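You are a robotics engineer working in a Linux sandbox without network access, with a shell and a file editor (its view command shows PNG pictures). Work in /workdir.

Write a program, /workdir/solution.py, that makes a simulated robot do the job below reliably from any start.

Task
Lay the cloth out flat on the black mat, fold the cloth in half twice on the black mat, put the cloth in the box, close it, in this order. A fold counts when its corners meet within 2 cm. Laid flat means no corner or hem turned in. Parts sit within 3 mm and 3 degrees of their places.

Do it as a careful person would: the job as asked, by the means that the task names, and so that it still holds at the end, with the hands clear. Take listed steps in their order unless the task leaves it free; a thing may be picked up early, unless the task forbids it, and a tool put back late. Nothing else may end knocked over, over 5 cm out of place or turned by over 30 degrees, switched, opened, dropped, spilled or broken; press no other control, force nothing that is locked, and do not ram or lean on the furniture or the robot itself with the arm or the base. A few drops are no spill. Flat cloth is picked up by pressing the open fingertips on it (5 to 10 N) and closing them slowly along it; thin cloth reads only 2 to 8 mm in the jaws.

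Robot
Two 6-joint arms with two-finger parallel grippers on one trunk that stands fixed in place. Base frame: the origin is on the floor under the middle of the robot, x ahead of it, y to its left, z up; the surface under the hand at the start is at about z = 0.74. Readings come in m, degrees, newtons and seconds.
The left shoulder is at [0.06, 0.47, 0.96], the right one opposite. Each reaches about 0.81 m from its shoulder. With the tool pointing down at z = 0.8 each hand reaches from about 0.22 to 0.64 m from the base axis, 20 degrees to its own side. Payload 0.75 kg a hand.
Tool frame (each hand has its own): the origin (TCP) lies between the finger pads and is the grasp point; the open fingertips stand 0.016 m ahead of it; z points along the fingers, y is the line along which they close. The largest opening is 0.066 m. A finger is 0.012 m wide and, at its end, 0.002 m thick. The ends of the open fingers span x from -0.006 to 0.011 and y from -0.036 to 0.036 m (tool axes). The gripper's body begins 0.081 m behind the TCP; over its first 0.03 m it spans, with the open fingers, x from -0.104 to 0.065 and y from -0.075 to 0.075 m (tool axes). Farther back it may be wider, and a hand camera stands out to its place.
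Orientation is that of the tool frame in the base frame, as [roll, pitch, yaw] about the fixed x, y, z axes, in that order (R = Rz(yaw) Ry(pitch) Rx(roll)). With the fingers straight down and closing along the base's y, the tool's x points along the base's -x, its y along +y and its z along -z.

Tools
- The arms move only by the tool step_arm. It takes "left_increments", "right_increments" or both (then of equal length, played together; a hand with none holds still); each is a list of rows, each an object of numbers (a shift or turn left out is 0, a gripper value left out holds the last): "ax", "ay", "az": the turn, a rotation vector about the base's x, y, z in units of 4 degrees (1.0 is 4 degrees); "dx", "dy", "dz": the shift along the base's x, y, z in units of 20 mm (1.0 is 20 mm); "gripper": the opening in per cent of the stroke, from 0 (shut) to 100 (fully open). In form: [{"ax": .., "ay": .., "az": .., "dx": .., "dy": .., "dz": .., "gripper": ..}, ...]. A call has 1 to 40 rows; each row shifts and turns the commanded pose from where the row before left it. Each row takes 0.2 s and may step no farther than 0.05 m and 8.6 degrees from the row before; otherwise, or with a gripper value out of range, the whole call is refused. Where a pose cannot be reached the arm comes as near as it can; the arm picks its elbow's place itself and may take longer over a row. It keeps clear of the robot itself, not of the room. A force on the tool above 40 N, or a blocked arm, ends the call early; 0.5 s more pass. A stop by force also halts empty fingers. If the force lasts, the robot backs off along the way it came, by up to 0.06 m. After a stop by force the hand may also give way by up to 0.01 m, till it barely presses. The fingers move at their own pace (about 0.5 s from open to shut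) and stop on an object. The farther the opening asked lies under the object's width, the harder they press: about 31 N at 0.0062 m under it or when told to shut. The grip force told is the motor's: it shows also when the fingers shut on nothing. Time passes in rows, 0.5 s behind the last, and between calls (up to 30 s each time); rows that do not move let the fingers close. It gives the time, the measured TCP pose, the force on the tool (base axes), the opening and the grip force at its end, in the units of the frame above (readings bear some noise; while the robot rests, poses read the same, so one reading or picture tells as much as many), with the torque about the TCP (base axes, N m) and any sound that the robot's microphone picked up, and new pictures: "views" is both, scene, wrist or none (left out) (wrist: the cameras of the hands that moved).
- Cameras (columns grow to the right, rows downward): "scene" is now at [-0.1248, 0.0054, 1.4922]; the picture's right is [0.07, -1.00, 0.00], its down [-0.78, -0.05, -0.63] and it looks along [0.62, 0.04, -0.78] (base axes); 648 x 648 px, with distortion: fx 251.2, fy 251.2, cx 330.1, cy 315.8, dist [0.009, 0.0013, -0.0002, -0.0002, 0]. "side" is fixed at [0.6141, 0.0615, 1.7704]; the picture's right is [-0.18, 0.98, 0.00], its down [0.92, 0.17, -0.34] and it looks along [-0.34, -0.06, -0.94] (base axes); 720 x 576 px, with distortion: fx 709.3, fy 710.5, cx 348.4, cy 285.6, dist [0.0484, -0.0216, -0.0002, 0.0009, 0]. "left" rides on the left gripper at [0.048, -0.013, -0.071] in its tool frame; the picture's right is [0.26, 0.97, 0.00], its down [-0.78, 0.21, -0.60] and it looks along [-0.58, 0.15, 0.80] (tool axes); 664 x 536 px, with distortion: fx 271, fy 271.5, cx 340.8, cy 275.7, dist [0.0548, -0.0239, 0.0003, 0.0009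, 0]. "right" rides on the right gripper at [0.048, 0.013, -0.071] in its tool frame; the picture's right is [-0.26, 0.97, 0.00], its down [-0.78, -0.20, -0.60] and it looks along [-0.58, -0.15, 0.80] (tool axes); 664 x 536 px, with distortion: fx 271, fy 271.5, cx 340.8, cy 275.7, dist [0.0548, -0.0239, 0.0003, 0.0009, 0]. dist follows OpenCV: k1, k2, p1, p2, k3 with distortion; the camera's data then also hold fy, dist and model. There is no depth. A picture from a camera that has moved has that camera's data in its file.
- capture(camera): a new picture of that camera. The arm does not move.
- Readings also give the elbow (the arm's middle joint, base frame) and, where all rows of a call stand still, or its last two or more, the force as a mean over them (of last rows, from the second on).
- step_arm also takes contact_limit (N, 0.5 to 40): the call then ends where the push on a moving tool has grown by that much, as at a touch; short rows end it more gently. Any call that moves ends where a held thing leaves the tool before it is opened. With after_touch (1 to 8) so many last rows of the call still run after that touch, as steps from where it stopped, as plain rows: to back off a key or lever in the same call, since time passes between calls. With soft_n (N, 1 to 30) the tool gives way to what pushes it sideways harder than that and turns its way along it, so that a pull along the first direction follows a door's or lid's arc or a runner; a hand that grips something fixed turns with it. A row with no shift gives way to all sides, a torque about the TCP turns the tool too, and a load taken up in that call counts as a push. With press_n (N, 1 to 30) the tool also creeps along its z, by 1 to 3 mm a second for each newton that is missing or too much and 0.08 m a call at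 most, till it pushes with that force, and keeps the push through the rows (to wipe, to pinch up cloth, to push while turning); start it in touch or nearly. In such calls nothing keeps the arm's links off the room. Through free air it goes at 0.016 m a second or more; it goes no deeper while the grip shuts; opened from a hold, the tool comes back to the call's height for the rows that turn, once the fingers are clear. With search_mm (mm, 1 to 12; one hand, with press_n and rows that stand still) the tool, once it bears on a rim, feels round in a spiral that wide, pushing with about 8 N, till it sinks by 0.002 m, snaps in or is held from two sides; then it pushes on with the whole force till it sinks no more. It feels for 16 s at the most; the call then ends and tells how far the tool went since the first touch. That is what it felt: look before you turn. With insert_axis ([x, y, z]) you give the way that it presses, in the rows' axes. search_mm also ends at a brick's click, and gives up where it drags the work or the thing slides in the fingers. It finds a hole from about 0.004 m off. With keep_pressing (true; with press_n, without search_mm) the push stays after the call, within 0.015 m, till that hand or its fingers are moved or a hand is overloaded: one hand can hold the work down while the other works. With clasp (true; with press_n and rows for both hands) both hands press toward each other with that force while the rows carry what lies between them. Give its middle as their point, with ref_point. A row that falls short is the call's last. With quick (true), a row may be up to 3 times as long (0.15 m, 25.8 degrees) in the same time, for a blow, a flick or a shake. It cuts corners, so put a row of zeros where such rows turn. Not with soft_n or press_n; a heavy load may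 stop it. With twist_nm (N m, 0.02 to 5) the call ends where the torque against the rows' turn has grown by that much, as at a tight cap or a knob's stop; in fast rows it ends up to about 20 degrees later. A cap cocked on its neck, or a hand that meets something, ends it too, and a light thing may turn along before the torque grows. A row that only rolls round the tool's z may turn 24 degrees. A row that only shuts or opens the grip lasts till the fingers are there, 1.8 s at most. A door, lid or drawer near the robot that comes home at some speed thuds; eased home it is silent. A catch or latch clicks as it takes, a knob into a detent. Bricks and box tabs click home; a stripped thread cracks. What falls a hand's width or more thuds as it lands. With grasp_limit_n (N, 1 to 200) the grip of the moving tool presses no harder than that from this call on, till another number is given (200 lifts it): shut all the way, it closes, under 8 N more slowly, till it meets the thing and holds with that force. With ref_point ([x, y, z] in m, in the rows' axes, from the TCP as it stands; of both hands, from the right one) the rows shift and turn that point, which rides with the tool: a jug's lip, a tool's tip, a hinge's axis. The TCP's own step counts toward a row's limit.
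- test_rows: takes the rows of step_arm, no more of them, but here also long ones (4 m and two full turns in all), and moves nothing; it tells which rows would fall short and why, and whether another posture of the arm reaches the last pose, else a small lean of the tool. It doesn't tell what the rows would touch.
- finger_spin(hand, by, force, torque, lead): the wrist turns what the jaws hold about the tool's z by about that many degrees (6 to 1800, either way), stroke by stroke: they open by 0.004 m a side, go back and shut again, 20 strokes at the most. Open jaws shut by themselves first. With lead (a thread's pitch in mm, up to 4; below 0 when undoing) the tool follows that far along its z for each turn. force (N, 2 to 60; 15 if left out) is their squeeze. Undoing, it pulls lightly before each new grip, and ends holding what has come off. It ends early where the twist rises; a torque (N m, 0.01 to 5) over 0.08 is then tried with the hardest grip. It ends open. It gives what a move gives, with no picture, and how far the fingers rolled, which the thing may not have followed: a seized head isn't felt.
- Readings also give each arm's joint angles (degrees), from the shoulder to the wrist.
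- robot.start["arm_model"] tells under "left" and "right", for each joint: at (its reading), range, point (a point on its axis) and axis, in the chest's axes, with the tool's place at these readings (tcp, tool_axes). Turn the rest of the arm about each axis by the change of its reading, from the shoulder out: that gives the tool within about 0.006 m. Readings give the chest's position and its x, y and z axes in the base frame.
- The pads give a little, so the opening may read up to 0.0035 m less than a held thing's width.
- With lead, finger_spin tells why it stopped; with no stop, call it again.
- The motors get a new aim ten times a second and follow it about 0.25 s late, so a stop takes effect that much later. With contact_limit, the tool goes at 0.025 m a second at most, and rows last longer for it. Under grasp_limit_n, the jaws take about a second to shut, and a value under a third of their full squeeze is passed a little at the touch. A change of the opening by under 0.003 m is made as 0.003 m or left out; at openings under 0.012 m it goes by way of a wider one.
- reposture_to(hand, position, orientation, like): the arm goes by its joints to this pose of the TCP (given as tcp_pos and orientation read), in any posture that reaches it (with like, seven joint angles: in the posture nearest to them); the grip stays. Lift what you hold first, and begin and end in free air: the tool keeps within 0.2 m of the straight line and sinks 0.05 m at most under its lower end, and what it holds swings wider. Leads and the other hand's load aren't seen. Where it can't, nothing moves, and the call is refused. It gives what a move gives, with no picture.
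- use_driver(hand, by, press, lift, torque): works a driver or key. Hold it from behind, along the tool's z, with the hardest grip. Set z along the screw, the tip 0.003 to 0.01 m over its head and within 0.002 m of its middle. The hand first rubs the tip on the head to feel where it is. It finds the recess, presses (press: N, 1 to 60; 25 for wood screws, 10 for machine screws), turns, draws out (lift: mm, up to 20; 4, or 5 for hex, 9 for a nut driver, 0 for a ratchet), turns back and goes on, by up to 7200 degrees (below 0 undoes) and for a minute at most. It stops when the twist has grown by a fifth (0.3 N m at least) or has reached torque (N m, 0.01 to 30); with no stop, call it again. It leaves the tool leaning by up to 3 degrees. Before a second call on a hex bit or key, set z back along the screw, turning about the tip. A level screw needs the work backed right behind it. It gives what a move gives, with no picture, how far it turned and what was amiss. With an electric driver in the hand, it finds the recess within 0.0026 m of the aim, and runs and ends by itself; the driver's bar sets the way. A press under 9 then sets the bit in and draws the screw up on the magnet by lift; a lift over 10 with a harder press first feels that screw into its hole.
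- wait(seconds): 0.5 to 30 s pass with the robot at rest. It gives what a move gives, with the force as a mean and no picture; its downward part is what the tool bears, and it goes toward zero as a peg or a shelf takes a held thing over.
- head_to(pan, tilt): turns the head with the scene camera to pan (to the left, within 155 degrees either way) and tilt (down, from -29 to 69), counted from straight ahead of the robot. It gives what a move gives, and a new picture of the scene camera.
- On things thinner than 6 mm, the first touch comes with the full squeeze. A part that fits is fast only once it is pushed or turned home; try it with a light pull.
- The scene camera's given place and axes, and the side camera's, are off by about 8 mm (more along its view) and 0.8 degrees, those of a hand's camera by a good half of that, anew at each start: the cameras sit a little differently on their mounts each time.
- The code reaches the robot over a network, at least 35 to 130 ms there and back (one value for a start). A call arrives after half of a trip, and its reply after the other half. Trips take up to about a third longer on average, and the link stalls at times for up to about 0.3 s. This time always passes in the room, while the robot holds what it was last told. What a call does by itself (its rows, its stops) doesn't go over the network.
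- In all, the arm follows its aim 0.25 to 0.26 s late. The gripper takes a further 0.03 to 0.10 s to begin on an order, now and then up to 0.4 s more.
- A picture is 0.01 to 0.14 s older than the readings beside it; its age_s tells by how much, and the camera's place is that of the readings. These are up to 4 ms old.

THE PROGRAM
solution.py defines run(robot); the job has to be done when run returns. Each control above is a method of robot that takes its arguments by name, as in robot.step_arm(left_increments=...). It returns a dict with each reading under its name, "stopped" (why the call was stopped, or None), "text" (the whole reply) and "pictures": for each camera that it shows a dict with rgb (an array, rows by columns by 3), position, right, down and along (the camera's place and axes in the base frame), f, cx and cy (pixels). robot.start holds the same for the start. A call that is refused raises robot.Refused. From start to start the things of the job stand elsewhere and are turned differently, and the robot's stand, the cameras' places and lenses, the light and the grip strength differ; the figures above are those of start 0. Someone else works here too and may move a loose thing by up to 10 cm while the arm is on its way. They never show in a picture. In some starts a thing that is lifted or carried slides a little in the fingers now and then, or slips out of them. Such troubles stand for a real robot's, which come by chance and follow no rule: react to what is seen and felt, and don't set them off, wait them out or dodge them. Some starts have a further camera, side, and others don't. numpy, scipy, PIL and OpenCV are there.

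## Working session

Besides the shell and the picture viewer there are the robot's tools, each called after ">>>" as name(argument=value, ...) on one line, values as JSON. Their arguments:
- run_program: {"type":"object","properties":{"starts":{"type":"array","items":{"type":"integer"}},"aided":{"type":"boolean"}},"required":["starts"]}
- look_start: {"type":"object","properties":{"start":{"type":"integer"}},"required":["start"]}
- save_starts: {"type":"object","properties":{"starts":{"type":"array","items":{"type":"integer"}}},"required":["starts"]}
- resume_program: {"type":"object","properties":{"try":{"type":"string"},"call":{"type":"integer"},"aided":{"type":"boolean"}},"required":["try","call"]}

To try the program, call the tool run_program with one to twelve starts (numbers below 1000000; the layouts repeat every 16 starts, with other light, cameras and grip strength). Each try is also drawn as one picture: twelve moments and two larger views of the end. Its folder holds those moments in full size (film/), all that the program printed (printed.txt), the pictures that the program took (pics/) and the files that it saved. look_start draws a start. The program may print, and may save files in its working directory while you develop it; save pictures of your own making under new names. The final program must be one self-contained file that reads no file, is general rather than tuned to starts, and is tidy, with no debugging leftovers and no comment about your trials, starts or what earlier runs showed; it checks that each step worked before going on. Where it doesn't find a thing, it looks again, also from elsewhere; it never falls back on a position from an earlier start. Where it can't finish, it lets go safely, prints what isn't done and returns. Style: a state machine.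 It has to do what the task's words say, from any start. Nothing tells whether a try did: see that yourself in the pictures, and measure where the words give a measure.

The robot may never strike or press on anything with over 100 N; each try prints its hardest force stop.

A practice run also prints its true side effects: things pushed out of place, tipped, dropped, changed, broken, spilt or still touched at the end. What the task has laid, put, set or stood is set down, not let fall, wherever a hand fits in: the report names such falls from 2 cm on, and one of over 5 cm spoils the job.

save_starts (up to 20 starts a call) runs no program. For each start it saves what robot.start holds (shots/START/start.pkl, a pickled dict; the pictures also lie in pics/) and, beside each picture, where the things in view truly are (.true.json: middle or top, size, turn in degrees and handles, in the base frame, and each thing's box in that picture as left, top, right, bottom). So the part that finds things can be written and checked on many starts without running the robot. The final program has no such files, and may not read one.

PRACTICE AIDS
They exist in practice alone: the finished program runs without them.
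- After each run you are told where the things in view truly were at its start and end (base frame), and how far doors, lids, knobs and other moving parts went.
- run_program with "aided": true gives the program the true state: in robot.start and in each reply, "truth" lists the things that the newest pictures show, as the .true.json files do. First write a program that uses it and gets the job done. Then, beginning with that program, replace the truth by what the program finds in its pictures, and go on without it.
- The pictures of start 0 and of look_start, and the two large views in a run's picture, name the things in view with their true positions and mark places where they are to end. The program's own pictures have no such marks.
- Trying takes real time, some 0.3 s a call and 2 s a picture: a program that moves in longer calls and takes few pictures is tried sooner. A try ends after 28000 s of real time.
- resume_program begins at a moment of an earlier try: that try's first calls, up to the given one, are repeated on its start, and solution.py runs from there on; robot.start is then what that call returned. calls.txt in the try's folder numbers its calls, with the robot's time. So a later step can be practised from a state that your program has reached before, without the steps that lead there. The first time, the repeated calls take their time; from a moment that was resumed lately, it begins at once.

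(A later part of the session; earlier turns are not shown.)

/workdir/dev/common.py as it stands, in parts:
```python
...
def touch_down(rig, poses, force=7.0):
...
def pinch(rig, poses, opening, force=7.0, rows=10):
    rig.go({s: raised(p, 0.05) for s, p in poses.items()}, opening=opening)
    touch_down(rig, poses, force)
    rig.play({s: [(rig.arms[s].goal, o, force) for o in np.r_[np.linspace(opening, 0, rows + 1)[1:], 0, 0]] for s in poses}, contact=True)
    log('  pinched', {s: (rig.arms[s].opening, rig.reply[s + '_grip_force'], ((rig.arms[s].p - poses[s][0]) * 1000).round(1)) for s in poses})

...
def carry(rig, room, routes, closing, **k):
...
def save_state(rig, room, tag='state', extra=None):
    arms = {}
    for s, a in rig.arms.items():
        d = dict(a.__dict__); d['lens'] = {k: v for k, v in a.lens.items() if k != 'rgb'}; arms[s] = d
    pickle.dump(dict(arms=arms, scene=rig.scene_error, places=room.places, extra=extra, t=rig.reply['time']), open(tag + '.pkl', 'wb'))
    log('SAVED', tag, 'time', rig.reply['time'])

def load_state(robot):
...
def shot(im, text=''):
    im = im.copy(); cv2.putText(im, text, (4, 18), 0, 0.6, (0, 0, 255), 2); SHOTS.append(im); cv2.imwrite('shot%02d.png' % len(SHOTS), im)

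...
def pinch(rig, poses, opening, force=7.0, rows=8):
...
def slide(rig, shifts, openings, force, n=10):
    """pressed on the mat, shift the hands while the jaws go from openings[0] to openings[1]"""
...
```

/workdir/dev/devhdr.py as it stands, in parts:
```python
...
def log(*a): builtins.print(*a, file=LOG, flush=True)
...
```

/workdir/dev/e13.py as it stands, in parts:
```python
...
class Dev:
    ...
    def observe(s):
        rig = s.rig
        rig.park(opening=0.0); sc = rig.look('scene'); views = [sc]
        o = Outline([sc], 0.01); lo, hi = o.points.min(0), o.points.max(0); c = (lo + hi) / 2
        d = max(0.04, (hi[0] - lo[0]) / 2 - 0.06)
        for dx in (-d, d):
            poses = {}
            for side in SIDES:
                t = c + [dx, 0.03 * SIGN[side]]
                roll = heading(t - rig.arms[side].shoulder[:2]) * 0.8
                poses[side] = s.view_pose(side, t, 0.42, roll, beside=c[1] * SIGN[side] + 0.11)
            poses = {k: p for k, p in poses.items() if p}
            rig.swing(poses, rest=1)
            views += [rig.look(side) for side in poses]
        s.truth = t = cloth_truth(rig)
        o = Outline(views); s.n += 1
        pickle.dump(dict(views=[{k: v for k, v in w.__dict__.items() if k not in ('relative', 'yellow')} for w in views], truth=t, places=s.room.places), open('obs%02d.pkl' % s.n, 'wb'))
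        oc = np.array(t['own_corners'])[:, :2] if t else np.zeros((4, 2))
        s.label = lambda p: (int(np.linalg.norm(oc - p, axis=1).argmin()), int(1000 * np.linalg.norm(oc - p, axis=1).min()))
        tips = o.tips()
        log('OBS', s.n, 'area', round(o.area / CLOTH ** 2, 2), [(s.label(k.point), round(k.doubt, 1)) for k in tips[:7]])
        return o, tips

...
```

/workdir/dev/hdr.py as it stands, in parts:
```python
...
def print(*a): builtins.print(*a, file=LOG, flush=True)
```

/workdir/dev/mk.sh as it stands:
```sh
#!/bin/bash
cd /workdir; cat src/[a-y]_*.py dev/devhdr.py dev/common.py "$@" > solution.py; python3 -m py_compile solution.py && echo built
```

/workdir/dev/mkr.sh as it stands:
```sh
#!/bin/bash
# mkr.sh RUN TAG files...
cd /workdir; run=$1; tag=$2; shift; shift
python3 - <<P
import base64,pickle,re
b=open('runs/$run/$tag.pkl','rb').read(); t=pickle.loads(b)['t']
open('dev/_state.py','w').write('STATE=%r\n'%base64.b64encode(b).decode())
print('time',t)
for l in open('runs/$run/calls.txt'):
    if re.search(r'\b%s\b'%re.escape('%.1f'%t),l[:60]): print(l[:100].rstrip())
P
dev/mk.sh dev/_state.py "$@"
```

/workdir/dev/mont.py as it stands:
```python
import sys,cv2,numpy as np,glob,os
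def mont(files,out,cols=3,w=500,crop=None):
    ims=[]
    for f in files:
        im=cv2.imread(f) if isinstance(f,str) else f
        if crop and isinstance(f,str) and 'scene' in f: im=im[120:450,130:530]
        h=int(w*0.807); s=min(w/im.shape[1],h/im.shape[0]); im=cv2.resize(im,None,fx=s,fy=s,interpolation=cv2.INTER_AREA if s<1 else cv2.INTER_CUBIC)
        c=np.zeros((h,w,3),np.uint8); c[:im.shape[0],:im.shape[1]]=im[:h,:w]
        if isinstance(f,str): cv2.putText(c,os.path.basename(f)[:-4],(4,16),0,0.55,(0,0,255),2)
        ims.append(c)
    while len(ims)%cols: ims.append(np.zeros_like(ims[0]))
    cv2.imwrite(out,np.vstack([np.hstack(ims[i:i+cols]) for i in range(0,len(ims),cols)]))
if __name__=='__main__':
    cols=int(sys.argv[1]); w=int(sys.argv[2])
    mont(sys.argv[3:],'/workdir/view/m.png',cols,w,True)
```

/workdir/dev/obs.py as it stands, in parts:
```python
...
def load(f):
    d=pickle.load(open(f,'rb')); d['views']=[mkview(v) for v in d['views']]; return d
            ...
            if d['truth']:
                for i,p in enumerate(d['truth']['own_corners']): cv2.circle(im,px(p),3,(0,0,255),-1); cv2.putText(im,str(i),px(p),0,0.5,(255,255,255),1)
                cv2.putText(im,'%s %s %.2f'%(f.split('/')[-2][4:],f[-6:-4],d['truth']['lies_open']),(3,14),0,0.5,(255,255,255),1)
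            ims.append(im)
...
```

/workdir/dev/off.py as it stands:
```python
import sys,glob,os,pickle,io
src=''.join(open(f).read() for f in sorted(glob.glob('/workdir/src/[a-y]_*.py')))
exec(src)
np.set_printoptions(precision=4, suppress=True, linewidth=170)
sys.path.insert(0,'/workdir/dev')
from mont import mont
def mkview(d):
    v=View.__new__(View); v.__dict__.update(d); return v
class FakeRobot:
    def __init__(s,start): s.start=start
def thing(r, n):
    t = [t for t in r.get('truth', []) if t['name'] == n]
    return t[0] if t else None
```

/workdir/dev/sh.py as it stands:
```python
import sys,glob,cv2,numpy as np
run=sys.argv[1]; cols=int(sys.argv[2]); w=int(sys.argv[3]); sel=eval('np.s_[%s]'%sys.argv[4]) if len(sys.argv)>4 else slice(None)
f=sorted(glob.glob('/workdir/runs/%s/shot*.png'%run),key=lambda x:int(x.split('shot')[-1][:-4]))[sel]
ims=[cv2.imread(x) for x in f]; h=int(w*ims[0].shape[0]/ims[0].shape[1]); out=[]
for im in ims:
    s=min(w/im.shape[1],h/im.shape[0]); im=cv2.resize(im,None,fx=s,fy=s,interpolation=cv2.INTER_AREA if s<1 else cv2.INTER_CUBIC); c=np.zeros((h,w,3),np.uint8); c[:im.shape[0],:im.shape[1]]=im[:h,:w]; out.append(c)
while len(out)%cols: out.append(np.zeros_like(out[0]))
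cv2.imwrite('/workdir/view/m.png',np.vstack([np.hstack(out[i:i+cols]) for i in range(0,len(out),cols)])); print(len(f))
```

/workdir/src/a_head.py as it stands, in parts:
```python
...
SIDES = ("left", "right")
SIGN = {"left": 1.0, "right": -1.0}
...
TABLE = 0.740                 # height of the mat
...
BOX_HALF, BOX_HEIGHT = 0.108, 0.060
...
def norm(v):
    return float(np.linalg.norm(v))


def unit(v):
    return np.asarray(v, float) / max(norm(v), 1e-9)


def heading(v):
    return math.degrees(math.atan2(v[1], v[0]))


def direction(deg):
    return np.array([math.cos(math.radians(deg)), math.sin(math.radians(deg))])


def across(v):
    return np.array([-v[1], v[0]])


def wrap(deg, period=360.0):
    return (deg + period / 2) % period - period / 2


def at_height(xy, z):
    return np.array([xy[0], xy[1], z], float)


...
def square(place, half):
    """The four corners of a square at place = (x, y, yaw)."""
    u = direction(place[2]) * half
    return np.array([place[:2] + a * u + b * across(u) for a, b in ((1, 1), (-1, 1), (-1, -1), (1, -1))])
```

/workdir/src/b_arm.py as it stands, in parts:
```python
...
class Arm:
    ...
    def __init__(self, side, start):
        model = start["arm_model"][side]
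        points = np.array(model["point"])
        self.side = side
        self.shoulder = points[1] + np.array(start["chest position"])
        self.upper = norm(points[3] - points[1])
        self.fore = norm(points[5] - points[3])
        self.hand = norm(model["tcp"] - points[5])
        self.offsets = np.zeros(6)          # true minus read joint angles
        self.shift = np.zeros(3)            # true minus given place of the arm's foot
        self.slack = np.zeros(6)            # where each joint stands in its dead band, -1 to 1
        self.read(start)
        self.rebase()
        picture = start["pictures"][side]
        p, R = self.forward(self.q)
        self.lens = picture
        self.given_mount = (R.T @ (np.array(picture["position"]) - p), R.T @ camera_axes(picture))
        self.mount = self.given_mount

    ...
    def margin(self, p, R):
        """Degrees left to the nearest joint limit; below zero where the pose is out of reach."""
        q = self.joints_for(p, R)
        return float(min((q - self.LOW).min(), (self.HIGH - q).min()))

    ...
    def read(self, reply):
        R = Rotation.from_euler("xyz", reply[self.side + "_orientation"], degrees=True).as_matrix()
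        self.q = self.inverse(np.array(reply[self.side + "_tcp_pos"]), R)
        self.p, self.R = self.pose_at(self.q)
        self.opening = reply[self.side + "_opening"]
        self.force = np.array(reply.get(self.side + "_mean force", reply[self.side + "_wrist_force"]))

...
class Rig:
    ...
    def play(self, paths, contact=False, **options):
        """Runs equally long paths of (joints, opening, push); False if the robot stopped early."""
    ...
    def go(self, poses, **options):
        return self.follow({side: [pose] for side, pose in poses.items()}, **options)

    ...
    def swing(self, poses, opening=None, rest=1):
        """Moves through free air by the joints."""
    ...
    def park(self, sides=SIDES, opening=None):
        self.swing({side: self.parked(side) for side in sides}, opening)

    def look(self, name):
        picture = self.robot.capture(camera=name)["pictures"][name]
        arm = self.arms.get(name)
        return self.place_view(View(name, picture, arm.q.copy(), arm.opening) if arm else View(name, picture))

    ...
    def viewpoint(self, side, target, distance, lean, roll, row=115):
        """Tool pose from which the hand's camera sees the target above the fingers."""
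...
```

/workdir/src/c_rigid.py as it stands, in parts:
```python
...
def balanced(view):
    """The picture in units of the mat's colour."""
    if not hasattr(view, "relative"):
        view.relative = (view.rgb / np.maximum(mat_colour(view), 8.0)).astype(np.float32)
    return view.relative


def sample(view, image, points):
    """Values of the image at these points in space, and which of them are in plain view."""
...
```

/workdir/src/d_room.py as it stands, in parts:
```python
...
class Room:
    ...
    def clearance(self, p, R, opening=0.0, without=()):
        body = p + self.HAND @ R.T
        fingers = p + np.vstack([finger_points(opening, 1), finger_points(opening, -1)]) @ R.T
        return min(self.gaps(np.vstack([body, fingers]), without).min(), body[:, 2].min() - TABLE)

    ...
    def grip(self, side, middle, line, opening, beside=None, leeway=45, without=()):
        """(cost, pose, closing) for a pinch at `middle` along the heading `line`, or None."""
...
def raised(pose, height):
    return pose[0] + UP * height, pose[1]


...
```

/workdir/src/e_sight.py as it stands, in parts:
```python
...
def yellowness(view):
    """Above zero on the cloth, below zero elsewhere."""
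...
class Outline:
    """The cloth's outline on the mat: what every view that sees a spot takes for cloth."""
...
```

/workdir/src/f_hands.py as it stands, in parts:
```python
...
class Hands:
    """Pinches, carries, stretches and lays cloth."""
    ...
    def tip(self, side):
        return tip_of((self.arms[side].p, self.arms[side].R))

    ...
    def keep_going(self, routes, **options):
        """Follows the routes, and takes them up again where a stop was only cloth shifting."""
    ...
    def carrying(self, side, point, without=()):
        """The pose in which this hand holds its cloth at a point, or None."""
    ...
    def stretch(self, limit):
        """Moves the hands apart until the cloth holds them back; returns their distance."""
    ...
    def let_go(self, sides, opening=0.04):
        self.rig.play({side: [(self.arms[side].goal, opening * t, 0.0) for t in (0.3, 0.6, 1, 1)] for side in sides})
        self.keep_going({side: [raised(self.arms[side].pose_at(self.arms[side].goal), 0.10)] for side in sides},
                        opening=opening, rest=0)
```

View /workdir/view/m.png

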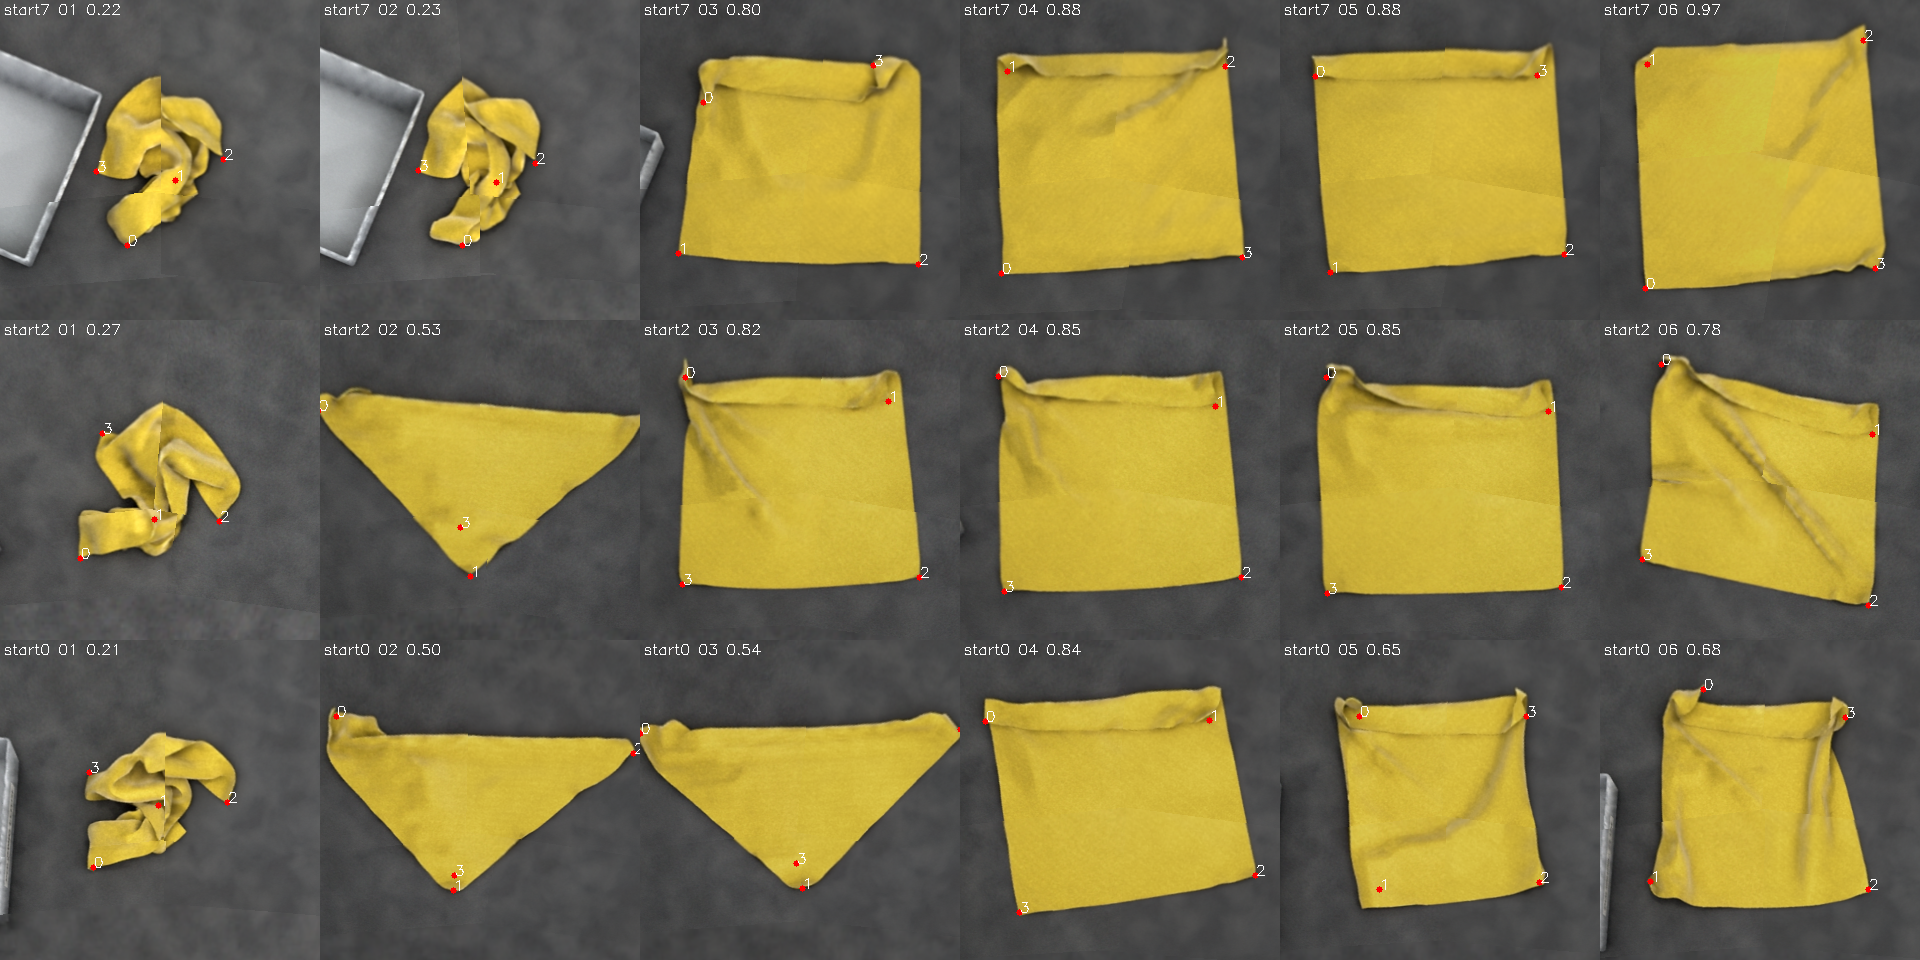

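```bash
cd /workdir && cat > dev/lab.py <<'E'
def mosaic(views,c,half=0.21,px=420,z=0.743):
    g=np.stack(np.meshgrid(np.linspace(half,-half,px),np.linspace(half,-half,px),indexing='ij'),-1).reshape(-1,2)+c
    P=np.c_[g,np.full(len(g),z)]; best=np.full(len(g),1e9); out=np.zeros((len(g),3))
    for v in views:
        im=balanced(v); val,seen=sample(v,im,P); gain=2.9/np.median(im[yellowness(v)>0.3][:,0]) if (yellowness(v)>0.3).sum()>50 else 1
        cost=np.linalg.norm(P[:,:2]-v.C[:2],axis=1)+(5 if v.name=='scene' else 0); cost[~seen]=1e9
        k=cost<best; out[k]=val[k]*gain; best[k]=cost[k]
    return np.clip(out*72,0,255).reshape(px,px,3)[...,::-1].astype(np.uint8).copy(), lambda p:(int((half-(p[1]-c[1]))/(2*half)*px),int((half-(p[0]-c[0]))/(2*half)*px))

class Lab:
    def __init__(s, rig, room):
        s.rig, s.room, s.h = rig, room, Hands(rig, room); s.n = 0
    def truth(s, text=''):
        for cam in ('side', 'scene'):
            try: t = thing(s.rig.robot.capture(camera=cam), 'cloth')
            except s.rig.robot.Refused: continue
            if t: break
        s.t = t; s.oc = oc = np.array(t['own_corners'])
        log('TRUTH', text, 't=%.0f' % s.rig.reply['time'], 'open', t['lies_open'], 'top', t['top_z'], t['own_corners'], 'sides', [round(norm(oc[i] - oc[i - 1]), 3) for i in range(4)])
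        return oc
    def view_pose(s, side, target, dist, roll=0, beside=None, least=0):
        for l in range(least, 70, 4):
            pose = s.rig.viewpoint(side, at_height(target, TABLE), dist, l, roll)
            if s.rig.arms[side].margin(*pose) > 2 and s.room.clearance(*pose) > 0.02 and pose[0][1] * SIGN[side] > (beside if beside is not None else -9): return pose
        return None
    def snap(s, text, half=0.2):
        rig = s.rig; rig.park(); oc = s.truth(text); c = np.array(s.t['position'][:2] if 'position' in s.t else s.t['middle'][:2])
        poses = {}
        for side in SIDES:
            t = c + [0.02, 0.03 * SIGN[side]]
            poses[side] = s.view_pose(side, t, 0.44, heading(t - rig.arms[side].shoulder[:2]) * 0.8, beside=c[1] * SIGN[side] + 0.11)
        poses = {k: p for k, p in poses.items() if p}
        rig.swing(poses, rest=1); views = [rig.look(side) for side in poses]
        s.n += 1
        pickle.dump(dict(views=[{k: v for k, v in w.__dict__.items() if k not in ('relative', 'yellow')} for w in views], truth=s.t, places=s.room.places), open('snap%02d.pkl' % s.n, 'wb'))
        im, px = mosaic(views, c, half, 480)
        for i, p in enumerate(oc): cv2.circle(im, px(p), 2, (0, 0, 255), -1); cv2.putText(im, str(i), (px(p)[0] + 4 + 9 * (i % 2), px(p)[1] + 12 * (i // 2)), 0, 0.45, (255, 255, 255), 1)
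        shot(im, '%s %.2f' % (text, s.t['lies_open'])); s.views = views
        return oc
    def side_shot(s, text):
        shot(s.rig.look('scene').rgb[130:430, 190:490, ::-1].repeat(2, 0).repeat(2, 1), text)
    def ordered(s):
        """near-left, near-right, far-right, far-left"""
        oc = s.oc[:, :2]
        k = int(np.argmin([(oc[i] + oc[i - 1])[0] for i in range(4)])); idx = [(k - 1) % 4, k, (k + 1) % 4, (k + 2) % 4]
        if oc[idx[0], 1] < oc[idx[1], 1]: idx = [idx[1], idx[0], idx[3], idx[2]]
        return oc[idx]
    def lane(s, span):
        return min(0.0, square(s.room.places['box'], BOX_HALF)[:, 1].min() - 0.075 - span / 2)
    def upright(s, side, tip, opening=0.0):
        return s.room.pose(side, np.asarray(tip, float), s.h.closing[side], opening) or s.h.carrying(side, tip)
E
cat > dev/e14.py <<'E'
def natural_lay(L, inset, opening, how, press=6.0):
    rig, room, h = L.rig, L.room, L.h
    c = L.ordered(); u = unit(c[0] - c[1]); v = -across(u)
    out = {'left': unit(u - v), 'right': unit(-u - v)}; tip = {'left': c[0], 'right': c[1]}
    G = {k: room.grip(k, tip[k] - out[k] * inset, heading(out[k]), opening, leeway=0) for k in SIDES}
    ok = h.pinch(G, opening); log('PINCH', ok, [rig.arms[k].opening for k in SIDES])
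    if not ok: h.let_go(SIDES); return
    d = h.span(); rot = wrap(90 - heading(h.tip('left') - h.tip('right')))
    for k in SIDES: h.closing[k] += rot
    yc = L.lane(0.3)
    h.carry({k: [at_height(h.tip(k), 0.85), [0.42, yc + (d - 0.02) / 2 * SIGN[k], 1.07]] for k in SIDES})
    span = h.stretch(0.3) - 0.012; log('SPAN', span, d); L.truth('hang')
    x = 0.30
    h.carry({k: [[a, yc + span / 2 * SIGN[k], z] for a, z in ((x + 0.33, 1.07), (x + 0.30, 1.0), (x + 0.13, 0.83), (x + 0.04, 0.775), (x, 0.762))] for k in SIDES})
    L.truth('low')
    poses = {k: L.upright(k, [x, yc + span / 2 * SIGN[k], TABLE]) for k in SIDES}
    o = {'left': direction(135), 'right': direction(-135)}
    if how == 'plain':
        rig.go({k: raised(p, 0.012) for k, p in poses.items()}); h.let_go(SIDES, 0.05); return
    if how == 'inward':
        rig.go({k: (p[0] - at_height(o[k] * 0.02, -0.002), p[1]) for k, p in poses.items()}, step=0.008)
        poses = {k: (p[0] - at_height(o[k] * 0.02, 0), p[1]) for k, p in poses.items()}
        rig.play({k: [(rig.arms[k].goal, None, press)] * 3 for k in SIDES}, contact=True)
        slide(rig, {k: o[k] * 0.03 for k in SIDES}, (0.003, 0.05), press)
    else:
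        h.touch_down(poses, press)
        slide(rig, {k: o[k] * 0.0 for k in SIDES}, (0.003, 0.05), press)
        if how == 'spread+out': slide(rig, {k: o[k] * 0.02 for k in SIDES}, None, press, n=6)
    h.keep_going({k: [raised((rig.arms[k].p, rig.arms[k].R), 0.08)] for k in SIDES}, step=0.015)

def run(robot):
    rig, room, _ = load_state(robot); L = Lab(rig, room); L.truth('begin')
    for i, (inset, opening, how) in enumerate([(0.020, 0.05, 'spread'), (0.040, 0.044, 'spread'), (0.040, 0.044, 'inward'), (0.040, 0.044, 'plain'), (0.020, 0.05, 'spread+out'), (0.020, 0.05, 'inward')]):
        natural_lay(L, inset, opening, how); L.snap('%d %s' % (inset * 1000, how)); save_state(rig, room, 'n%d' % i)
E
python3 -c "
import pickle;exec(open('dev/off.py').read());d=pickle.load(open('runs/015_start7/obs05.pkl','rb'));print(d['truth'])"; dev/mkr.sh 015_start7 s4 dev/lab.py dev/e14.py
```

```text
{'name': 'cloth', 'centre': [0.48, -0.136, 0.742], 'corners': [[0.605, -0.283, 0.756], [0.599, 0.03, 0.749], [0.32, 0.006, 0.741], [0.343, -0.302, 0.741]], 'top_z': 0.766, 'own_corners': [[0.576, 0.025, 0.747], [0.32, 0.006, 0.741], [0.343, -0.302, 0.741], [0.578, -0.266, 0.744]], 'lies_open': 0.88}
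time 315.9
180 315.9 s step_arm
181 315.9 s capture
built
```

```bash
cd /workdir && sed -i "s/c = np.array(s.t\['position'\]\[:2\] if 'position' in s.t else s.t\['middle'\]\[:2\])/c = np.array(s.t['centre'][:2])/" dev/lab.py && sed -n 178,190p runs/015_start7/calls.txt | cut -c1-80; dev/mkr.sh 015_start7 s4 dev/lab.py dev/e14.py
```

```text
178 314.2 s capture
179 314.3 s capture
180 315.9 s step_arm
181 315.9 s capture
182 316.0 s capture
183 316.1 s capture
184 320.4 s step_arm
185 322.0 s step_arm
186 323.3 s step_arm
187 324.3 s step_arm
188 325.2 s step_arm
189 333.0 s step_arm
190 334.5 s step_arm
time 315.9
180 315.9 s step_arm
181 315.9 s capture
built
```

>>> resume_program(try="015_start7", call=181, aided=true)

```text
start 7: the program crashed; ended at 396 s after 41 calls; force stops 0; side effects: none; picture: runs/016_start7/film.png
truly, at the start (base frame, m): cloth middle [0.44, -0.002, 0.765], its own corners [[0.339, 0.046, 0.741], [0.424, -0.017, 0.741], [0.452, -0.08, 0.758], [0.436, 0.087, 0.741]], 22% lying open; black mat top [0.483, -0.02, 0.74], turned -90.0 degrees; box top [0.452, 0.231, 0.744], turned 157.0 degrees; cloth box middle [0.452, 0.231, 0.77], turned 157.0 degrees; box lid middle [0.443, -0.403, 0.759], turned -180.0 degrees
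truly, at the end (base frame, m): cloth middle [0.425, -0.126, 0.743], its own corners [[0.572, 0.032, 0.749], [0.325, -0.02, 0.741], [0.287, -0.281, 0.743], [0.57, -0.264, 0.759]], 92% lying open; black mat top [0.483, -0.02, 0.74], turned -90.0 degrees; box top [0.452, 0.231, 0.744], turned 157.0 degrees; cloth box middle [0.452, 0.231, 0.77], turned 157.0 degrees; box lid middle [0.358, -0.471, 0.759], turned -180.0 degrees
Traceback (most recent call last):
  File "solution.py", line 1172, in run
    natural_lay(L, inset, opening, how); L.snap('%d %s' % (inset * 1000, how)); save_state(rig, room, 'n%d' % i)
    ~~~~~~~~~~~^^^^^^^^^^^^^^^^^^^^^^^^
  File "solution.py", line 1144, in natural_lay
    ok = h.pinch(G, opening); log('PINCH', ok, [rig.arms[k].opening for k in SIDES])
  File "solution.py", line 829, in pinch
    poses = {side: grip[1] for side, grip in grips.items()}
                   ~~~~^^^
TypeError: 'NoneType' object is not subscriptable
```

```bash
cd /workdir; dev/lg runs/016_start7/log.txt | grep -v stretch; python3 dev/sh.py 016_start7 2 480
```

```text
TRUTH begin t=317 open 0.88 top 0.766 [[0.576, 0.025, 0.747], [0.32, 0.006, 0.741], [0.343, -0.302, 0.741], [0.578, -0.266, 0.744]] sides [0.291, 0.257, 0.309, 0.238]
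PINCH True [0.0019, 0.0019]
SPAN 0.2678 0.2761
TRUTH hang t=340 open 0.13 top 1.087 [[0.453, 0.012, 0.79], [0.418, 0.003, 1.07], [0.423, -0.277, 1.066], [0.441, -0.284, 0.799]] sides [0.296, 0.282, 0.28, 0.268]
TRUTH low t=347 open 0.96 top 0.777 [[0.585, 0.025, 0.749], [0.3, 0.001, 0.758], [0.302, -0.273, 0.76], [0.581, -0.271, 0.759]] sides [0.296, 0.286, 0.274, 0.279]
 slid {'left': ([0.2, 1.6, -4.4], [-0., 0.], 0.0499), 'right': ([-3.7, -3.7, 0.4], [-0., -0.], 0.0466)}
TRUTH 20 spread t=362 open 0.99 top 0.759 [[0.583, 0.026, 0.749], [0.291, 0.008, 0.741], [0.286, -0.289, 0.741], [0.578, -0.271, 0.759]] sides [0.297, 0.293, 0.297, 0.293]
SAVED n0 time 365.9
PINCH False [0.0019, 0.0]
TRUTH 40 spread t=393 open 0.92 top 0.771 [[0.572, 0.032, 0.749], [0.325, -0.02, 0.741], [0.287, -0.281, 0.743], [0.57, -0.264, 0.759]] sides [0.296, 0.253, 0.264, 0.284]
SAVED n1 time 396.3
2
```

View /workdir/view/m.png

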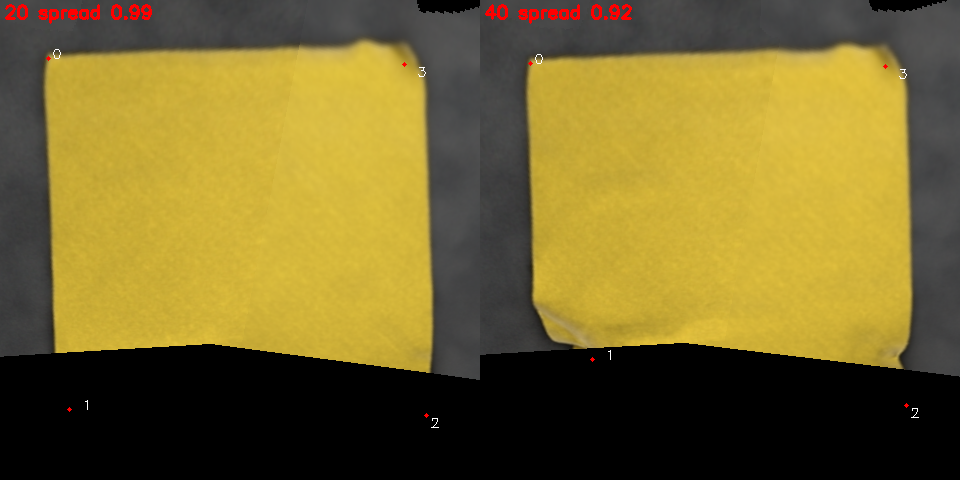

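```bash
cd /workdir && sed -i 's/t = c + \[0.02, 0.03 \* SIGN\[side\]\]/t = c + [-0.055, 0.03 * SIGN[side]]/; s/s.view_pose(side, t, 0.44,/s.view_pose(side, t, 0.47,/' dev/lab.py && cat > dev/fold.py <<'E'
def mid_fold(L, mode, way=-1, inset=0.012, opening=0.05, press=7.0, release='plain'):
    rig, room, h = L.rig, L.room, L.h
    c = L.ordered(); m = {'left': (c[0] + c[3]) / 2, 'right': (c[1] + c[2]) / 2}; u = unit(m['left'] - m['right'])
    if mode == 'along':
        G = {k: room.grip(k, m[k] - u * SIGN[k] * inset, heading(u) + 90, opening, leeway=0) for k in SIDES}
    else:
        G = {k: room.grip(k, m[k] - u * SIGN[k] * (opening / 2 - 0.005), heading(u), opening, leeway=0) for k in SIDES}
    log('GRIPS', {k: (round(g[0]), round(g[2])) for k, g in G.items()})
    ok = h.pinch(G, opening); log('PINCH', ok, [rig.arms[k].opening for k in SIDES])
    if not ok: h.let_go(SIDES); return False
    d = h.span(); rot = wrap(90 - heading(h.tip('left') - h.tip('right'))); mid = (h.tip('left') + h.tip('right')) / 2
    for k in SIDES: h.closing[k] += rot
    yc = mid[1]; x1 = 0.30 if way < 0 else 0.49; x0 = x1 - way * 0.20
    h.carry({k: [at_height(h.tip(k), 0.84), [x0, yc + d / 2 * SIGN[k], 0.915]] for k in SIDES}, step=0.015)
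    L.truth('hang'); L.side_shot('hang')
    h.carry({k: [[a, yc + d / 2 * SIGN[k], z] for a, z in ((x0 + way * 0.03, 0.875), (x1 - way * 0.04, 0.775), (x1, 0.76))] for k in SIDES}, step=0.015)
    L.truth('low')
    poses = {k: L.upright(k, [x1, yc + d / 2 * SIGN[k], TABLE]) for k in SIDES}
    if release == 'plain':
        rig.go({k: raised(p, 0.010) for k, p in poses.items()}); h.let_go(SIDES, 0.05)
    else:
        h.touch_down(poses, 6.0); slide(rig, {k: np.zeros(2) for k in SIDES}, (0.003, 0.05), 6.0)
        h.keep_going({k: [raised((rig.arms[k].p, rig.arms[k].R), 0.08)] for k in SIDES}, step=0.015)
    return True
E
cat > dev/e15.py <<'E'
def run(robot):
    rig, room, _ = load_state(robot); L = Lab(rig, room); L.snap('begin')
    mid_fold(L, 'along'); L.snap('along'); save_state(rig, room, 'f1')
E
dev/mkr.sh 016_start7 n0 dev/lab.py dev/fold.py dev/e15.py; grep -n -B2 -A3 "^[0-9]* 365.9" runs/016_start7/calls.txt | cut -c1-60
```

```text
time 365.9
205 365.9 s step_arm
built
203-203 362.3 s step_arm
204-204 362.3 s capture
205:205 365.9 s step_arm
206-206 366.0 s capture
207-207 366.1 s capture
208-208 370.2 s step_arm
```

>>> resume_program(try="016_start7", call=207, aided=true)

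```text
start 7: the program ran to its end; ended at 413 s after 27 calls; force stops 0; side effects: none; picture: runs/017_start7/film.png
truly, at the start (base frame, m): cloth middle [0.44, -0.002, 0.765], its own corners [[0.339, 0.046, 0.741], [0.424, -0.017, 0.741], [0.452, -0.08, 0.758], [0.436, 0.087, 0.741]], 22% lying open; black mat top [0.483, -0.02, 0.74], turned -90.0 degrees; box top [0.452, 0.231, 0.744], turned 157.0 degrees; cloth box middle [0.452, 0.231, 0.77], turned 157.0 degrees; box lid middle [0.443, -0.403, 0.759], turned -180.0 degrees
truly, at the end (base frame, m): cloth middle [0.364, -0.132, 0.743], its own corners [[0.42, 0.034, 0.747], [0.443, 0.012, 0.755], [0.428, -0.294, 0.75], [0.428, -0.266, 0.762]], 53% lying open; black mat top [0.483, -0.02, 0.74], turned -90.0 degrees; box top [0.452, 0.231, 0.744], turned 157.0 degrees; cloth box middle [0.452, 0.231, 0.77], turned 157.0 degrees; box lid middle [0.358, -0.471, 0.759], turned -180.0 degrees
```

```bash
cd /workdir; dev/lg runs/017_start7/log.txt | grep -v stretch; python3 dev/sh.py 017_start7 3 480
```

```text
TRUTH begin t=370 open 0.99 top 0.759 [[0.583, 0.026, 0.749], [0.291, 0.008, 0.741], [0.286, -0.289, 0.741], [0.578, -0.271, 0.759]] sides [0.297, 0.293, 0.297, 0.293]
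GRIPS {'left': (6, -1), 'right': (0, 179)}
PINCH True [0.0029, 0.0024]
TRUTH hang t=396 open 0.1 top 0.933 [[0.525, 0.028, 0.801], [0.503, 0.007, 0.771], [0.492, -0.294, 0.777], [0.518, -0.266, 0.781]] sides [0.295, 0.043, 0.301, 0.038]
TRUTH low t=400 open 0.49 top 0.78 [[0.421, 0.034, 0.747], [0.444, 0.012, 0.755], [0.429, -0.294, 0.75], [0.429, -0.266, 0.762]] sides [0.3, 0.033, 0.306, 0.03]
TRUTH along t=409 open 0.53 top 0.762 [[0.42, 0.034, 0.747], [0.443, 0.012, 0.755], [0.428, -0.294, 0.75], [0.428, -0.266, 0.762]] sides [0.3, 0.033, 0.306, 0.03]
SAVED f1 time 412.6
3
```

View /workdir/view/m.png

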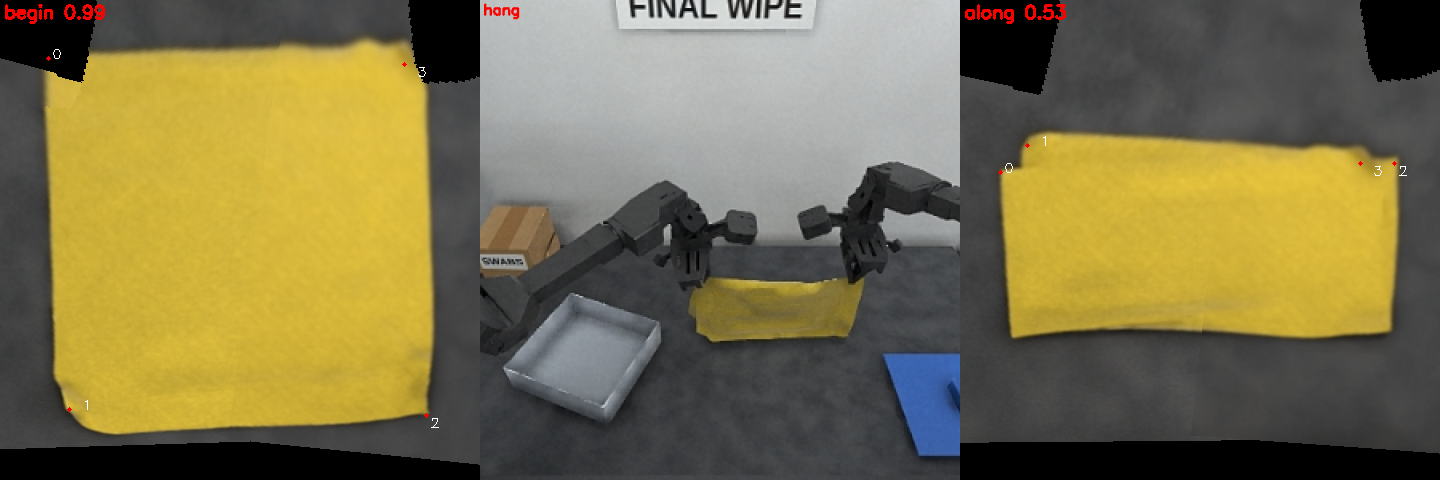

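```bash
cd /workdir && cat >> dev/fold.py <<'E'

def strip_of(L):
    o = Outline(L.views); (cx, cy), (w, hh), a = cv2.minAreaRect(o.points.astype(np.float32))
    u = direction(a) if w > hh else direction(a + 90)
    return np.array([cx, cy]), u * np.sign(u[1]), max(w, hh), min(w, hh)

def second_fold(L, shift=0.0, opening=0.055):
    rig, room, h = L.rig, L.room, L.h
    c, u, w, hh = strip_of(L); log('STRIP', c, u, w, hh)
    G = {'right': room.grip('right', c + across(u) * shift, heading(u), opening, leeway=0)}
    ok = h.pinch(G, opening); log('PINCH', ok, rig.arms['right'].opening)
    if not ok: h.let_go(['right']); return False
    h.closing['right'] += wrap(90 - heading(u))
    x, y1 = 0.35, 0.02
    h.carry({'right': [at_height(h.tip('right'), 0.84), [x, y1 - 0.20, 0.92]]}, step=0.015); L.truth('hang'); L.side_shot('hang')
    h.carry({'right': [[x, y, z] for y, z in ((y1 - 0.17, 0.88), (y1 - 0.04, 0.775), (y1, 0.757))]}, step=0.015); L.truth('low')
    h.let_go(['right'], 0.05); return True

def stow(L, opening=0.055):
    rig, room, h = L.rig, L.room, L.h
    o = Outline(L.views); (cx, cy), (w, hh), a = cv2.minAreaRect(o.points.astype(np.float32)); c = np.array([cx, cy])
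    u = max([direction(a + 90 * k) for k in range(4)], key=lambda u: u[1]); half = ((o.points - c) @ u).max()
    G = {'left': room.grip('left', c + u * (half - opening / 2 + 0.005), heading(u), opening, leeway=0)}
    ok = h.pinch(G, opening); log('PINCH', ok, rig.arms['left'].opening)
    if not ok: h.let_go(['left']); return False
    box = room.places['box']; v = min([direction(box[2] + 90 * k) for k in range(4)], key=lambda v: abs(wrap(heading(v) - heading(u))))
    h.closing['left'] += wrap(heading(v) - heading(u))
    h.carry({'left': [at_height(h.tip('left'), 0.98)]}, step=0.015); L.truth('hang'); L.side_shot('hang')
    b = box[:2]
    h.carry({'left': [at_height(b - v * 0.07, 0.98), at_height(b - v * 0.07, 0.90)]}, step=0.015); L.truth('over')
    h.carry({'left': [at_height(b + v * s, z) for s, z in ((-0.05, 0.865), (0.04, 0.785), (0.06, 0.765))]}, step=0.012, without=('box',)); L.truth('low')
    h.let_go(['left'], 0.025); return True
E
cat > dev/e15.py <<'E'
def run(robot):
    rig, room, _ = load_state(robot); L = Lab(rig, room); L.snap('begin')
    second_fold(L); L.snap('fold2'); save_state(rig, room, 'f2')
    stow(L); L.snap('box')
E
dev/mkr.sh 017_start7 f1 dev/lab.py dev/fold.py dev/e15.py; tail -3 runs/017_start7/calls.txt | cut -c1-60
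```

```text
time 412.6
232 412.6 s step_arm
built
232 412.6 s step_arm
233 412.7 s capture
234 412.8 s capture
```

>>> resume_program(try="017_start7", call=234, aided=true)

```text
start 7: the program ran to its end; ended at 512 s after 46 calls; force stops 0; side effects: none; picture: runs/018_start7/film.png
truly, at the start (base frame, m): cloth middle [0.44, -0.002, 0.765], its own corners [[0.339, 0.046, 0.741], [0.424, -0.017, 0.741], [0.452, -0.08, 0.758], [0.436, 0.087, 0.741]], 22% lying open; black mat top [0.483, -0.02, 0.74], turned -90.0 degrees; box top [0.452, 0.231, 0.744], turned 157.0 degrees; cloth box middle [0.452, 0.231, 0.77], turned 157.0 degrees; box lid middle [0.443, -0.403, 0.759], turned -180.0 degrees
truly, at the end (base frame, m): cloth middle [0.457, 0.223, 0.764], its own corners [[0.502, 0.267, 0.745], [0.455, 0.1, 0.764], [0.538, 0.279, 0.75], [0.51, 0.284, 0.757]], 31% lying open; black mat top [0.483, -0.02, 0.74], turned -90.0 degrees; box top [0.452, 0.231, 0.744], turned 157.0 degrees; cloth box middle [0.452, 0.231, 0.77], turned 157.0 degrees; box lid middle [0.358, -0.471, 0.759], turned -180.0 degrees
```

```bash
cd /workdir; dev/lg runs/018_start7/log.txt | grep -v stretch; python3 dev/sh.py 018_start7 4 420 1:
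```

```text
TRUTH begin t=417 open 0.53 top 0.762 [[0.42, 0.034, 0.747], [0.443, 0.012, 0.755], [0.428, -0.294, 0.75], [0.428, -0.266, 0.762]] sides [0.3, 0.033, 0.306, 0.03]
STRIP [ 0.3688 -0.1318] [0.0085 1. ] 0.3324 0.1723
PINCH True 0.0022
TRUTH hang t=447 open 0.23 top 0.934 [[0.417, -0.176, 0.795], [0.341, -0.041, 0.755], [0.377, -0.294, 0.75], [0.401, -0.218, 0.809]] sides [0.047, 0.16, 0.256, 0.099]
TRUTH low t=452 open 0.23 top 0.79 [[0.42, -0.091, 0.753], [0.347, -0.031, 0.741], [0.389, -0.221, 0.741], [0.419, -0.084, 0.776]] sides [0.024, 0.095, 0.195, 0.145]
TRUTH fold2 t=464 open 0.24 top 0.791 [[0.422, -0.092, 0.752], [0.347, -0.031, 0.742], [0.39, -0.225, 0.741], [0.42, -0.086, 0.775]] sides [0.024, 0.097, 0.199, 0.146]
SAVED f2 time 467.4
PINCH True 0.0029
TRUTH hang t=486 open 0.14 top 1.016 [[0.334, 0.046, 0.851], [0.337, -0.071, 0.783], [0.387, 0.013, 0.774], [0.369, 0.035, 0.877]] sides [0.045, 0.135, 0.098, 0.107]
TRUTH over t=492 open 0.17 top 0.929 [[0.509, 0.262, 0.765], [0.48, 0.101, 0.747], [0.537, 0.278, 0.753], [0.546, 0.263, 0.794]] sides [0.047, 0.165, 0.186, 0.045]
TRUTH low t=496 open 0.3 top 0.815 [[0.502, 0.267, 0.745], [0.455, 0.1, 0.764], [0.538, 0.279, 0.75], [0.509, 0.283, 0.759]] sides [0.022, 0.175, 0.198, 0.031]
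TRUTH box t=508 open 0.31 top 0.815 [[0.502, 0.267, 0.745], [0.455, 0.1, 0.764], [0.538, 0.279, 0.75], [0.51, 0.284, 0.757]] sides [0.022, 0.175, 0.198, 0.029]
4
```

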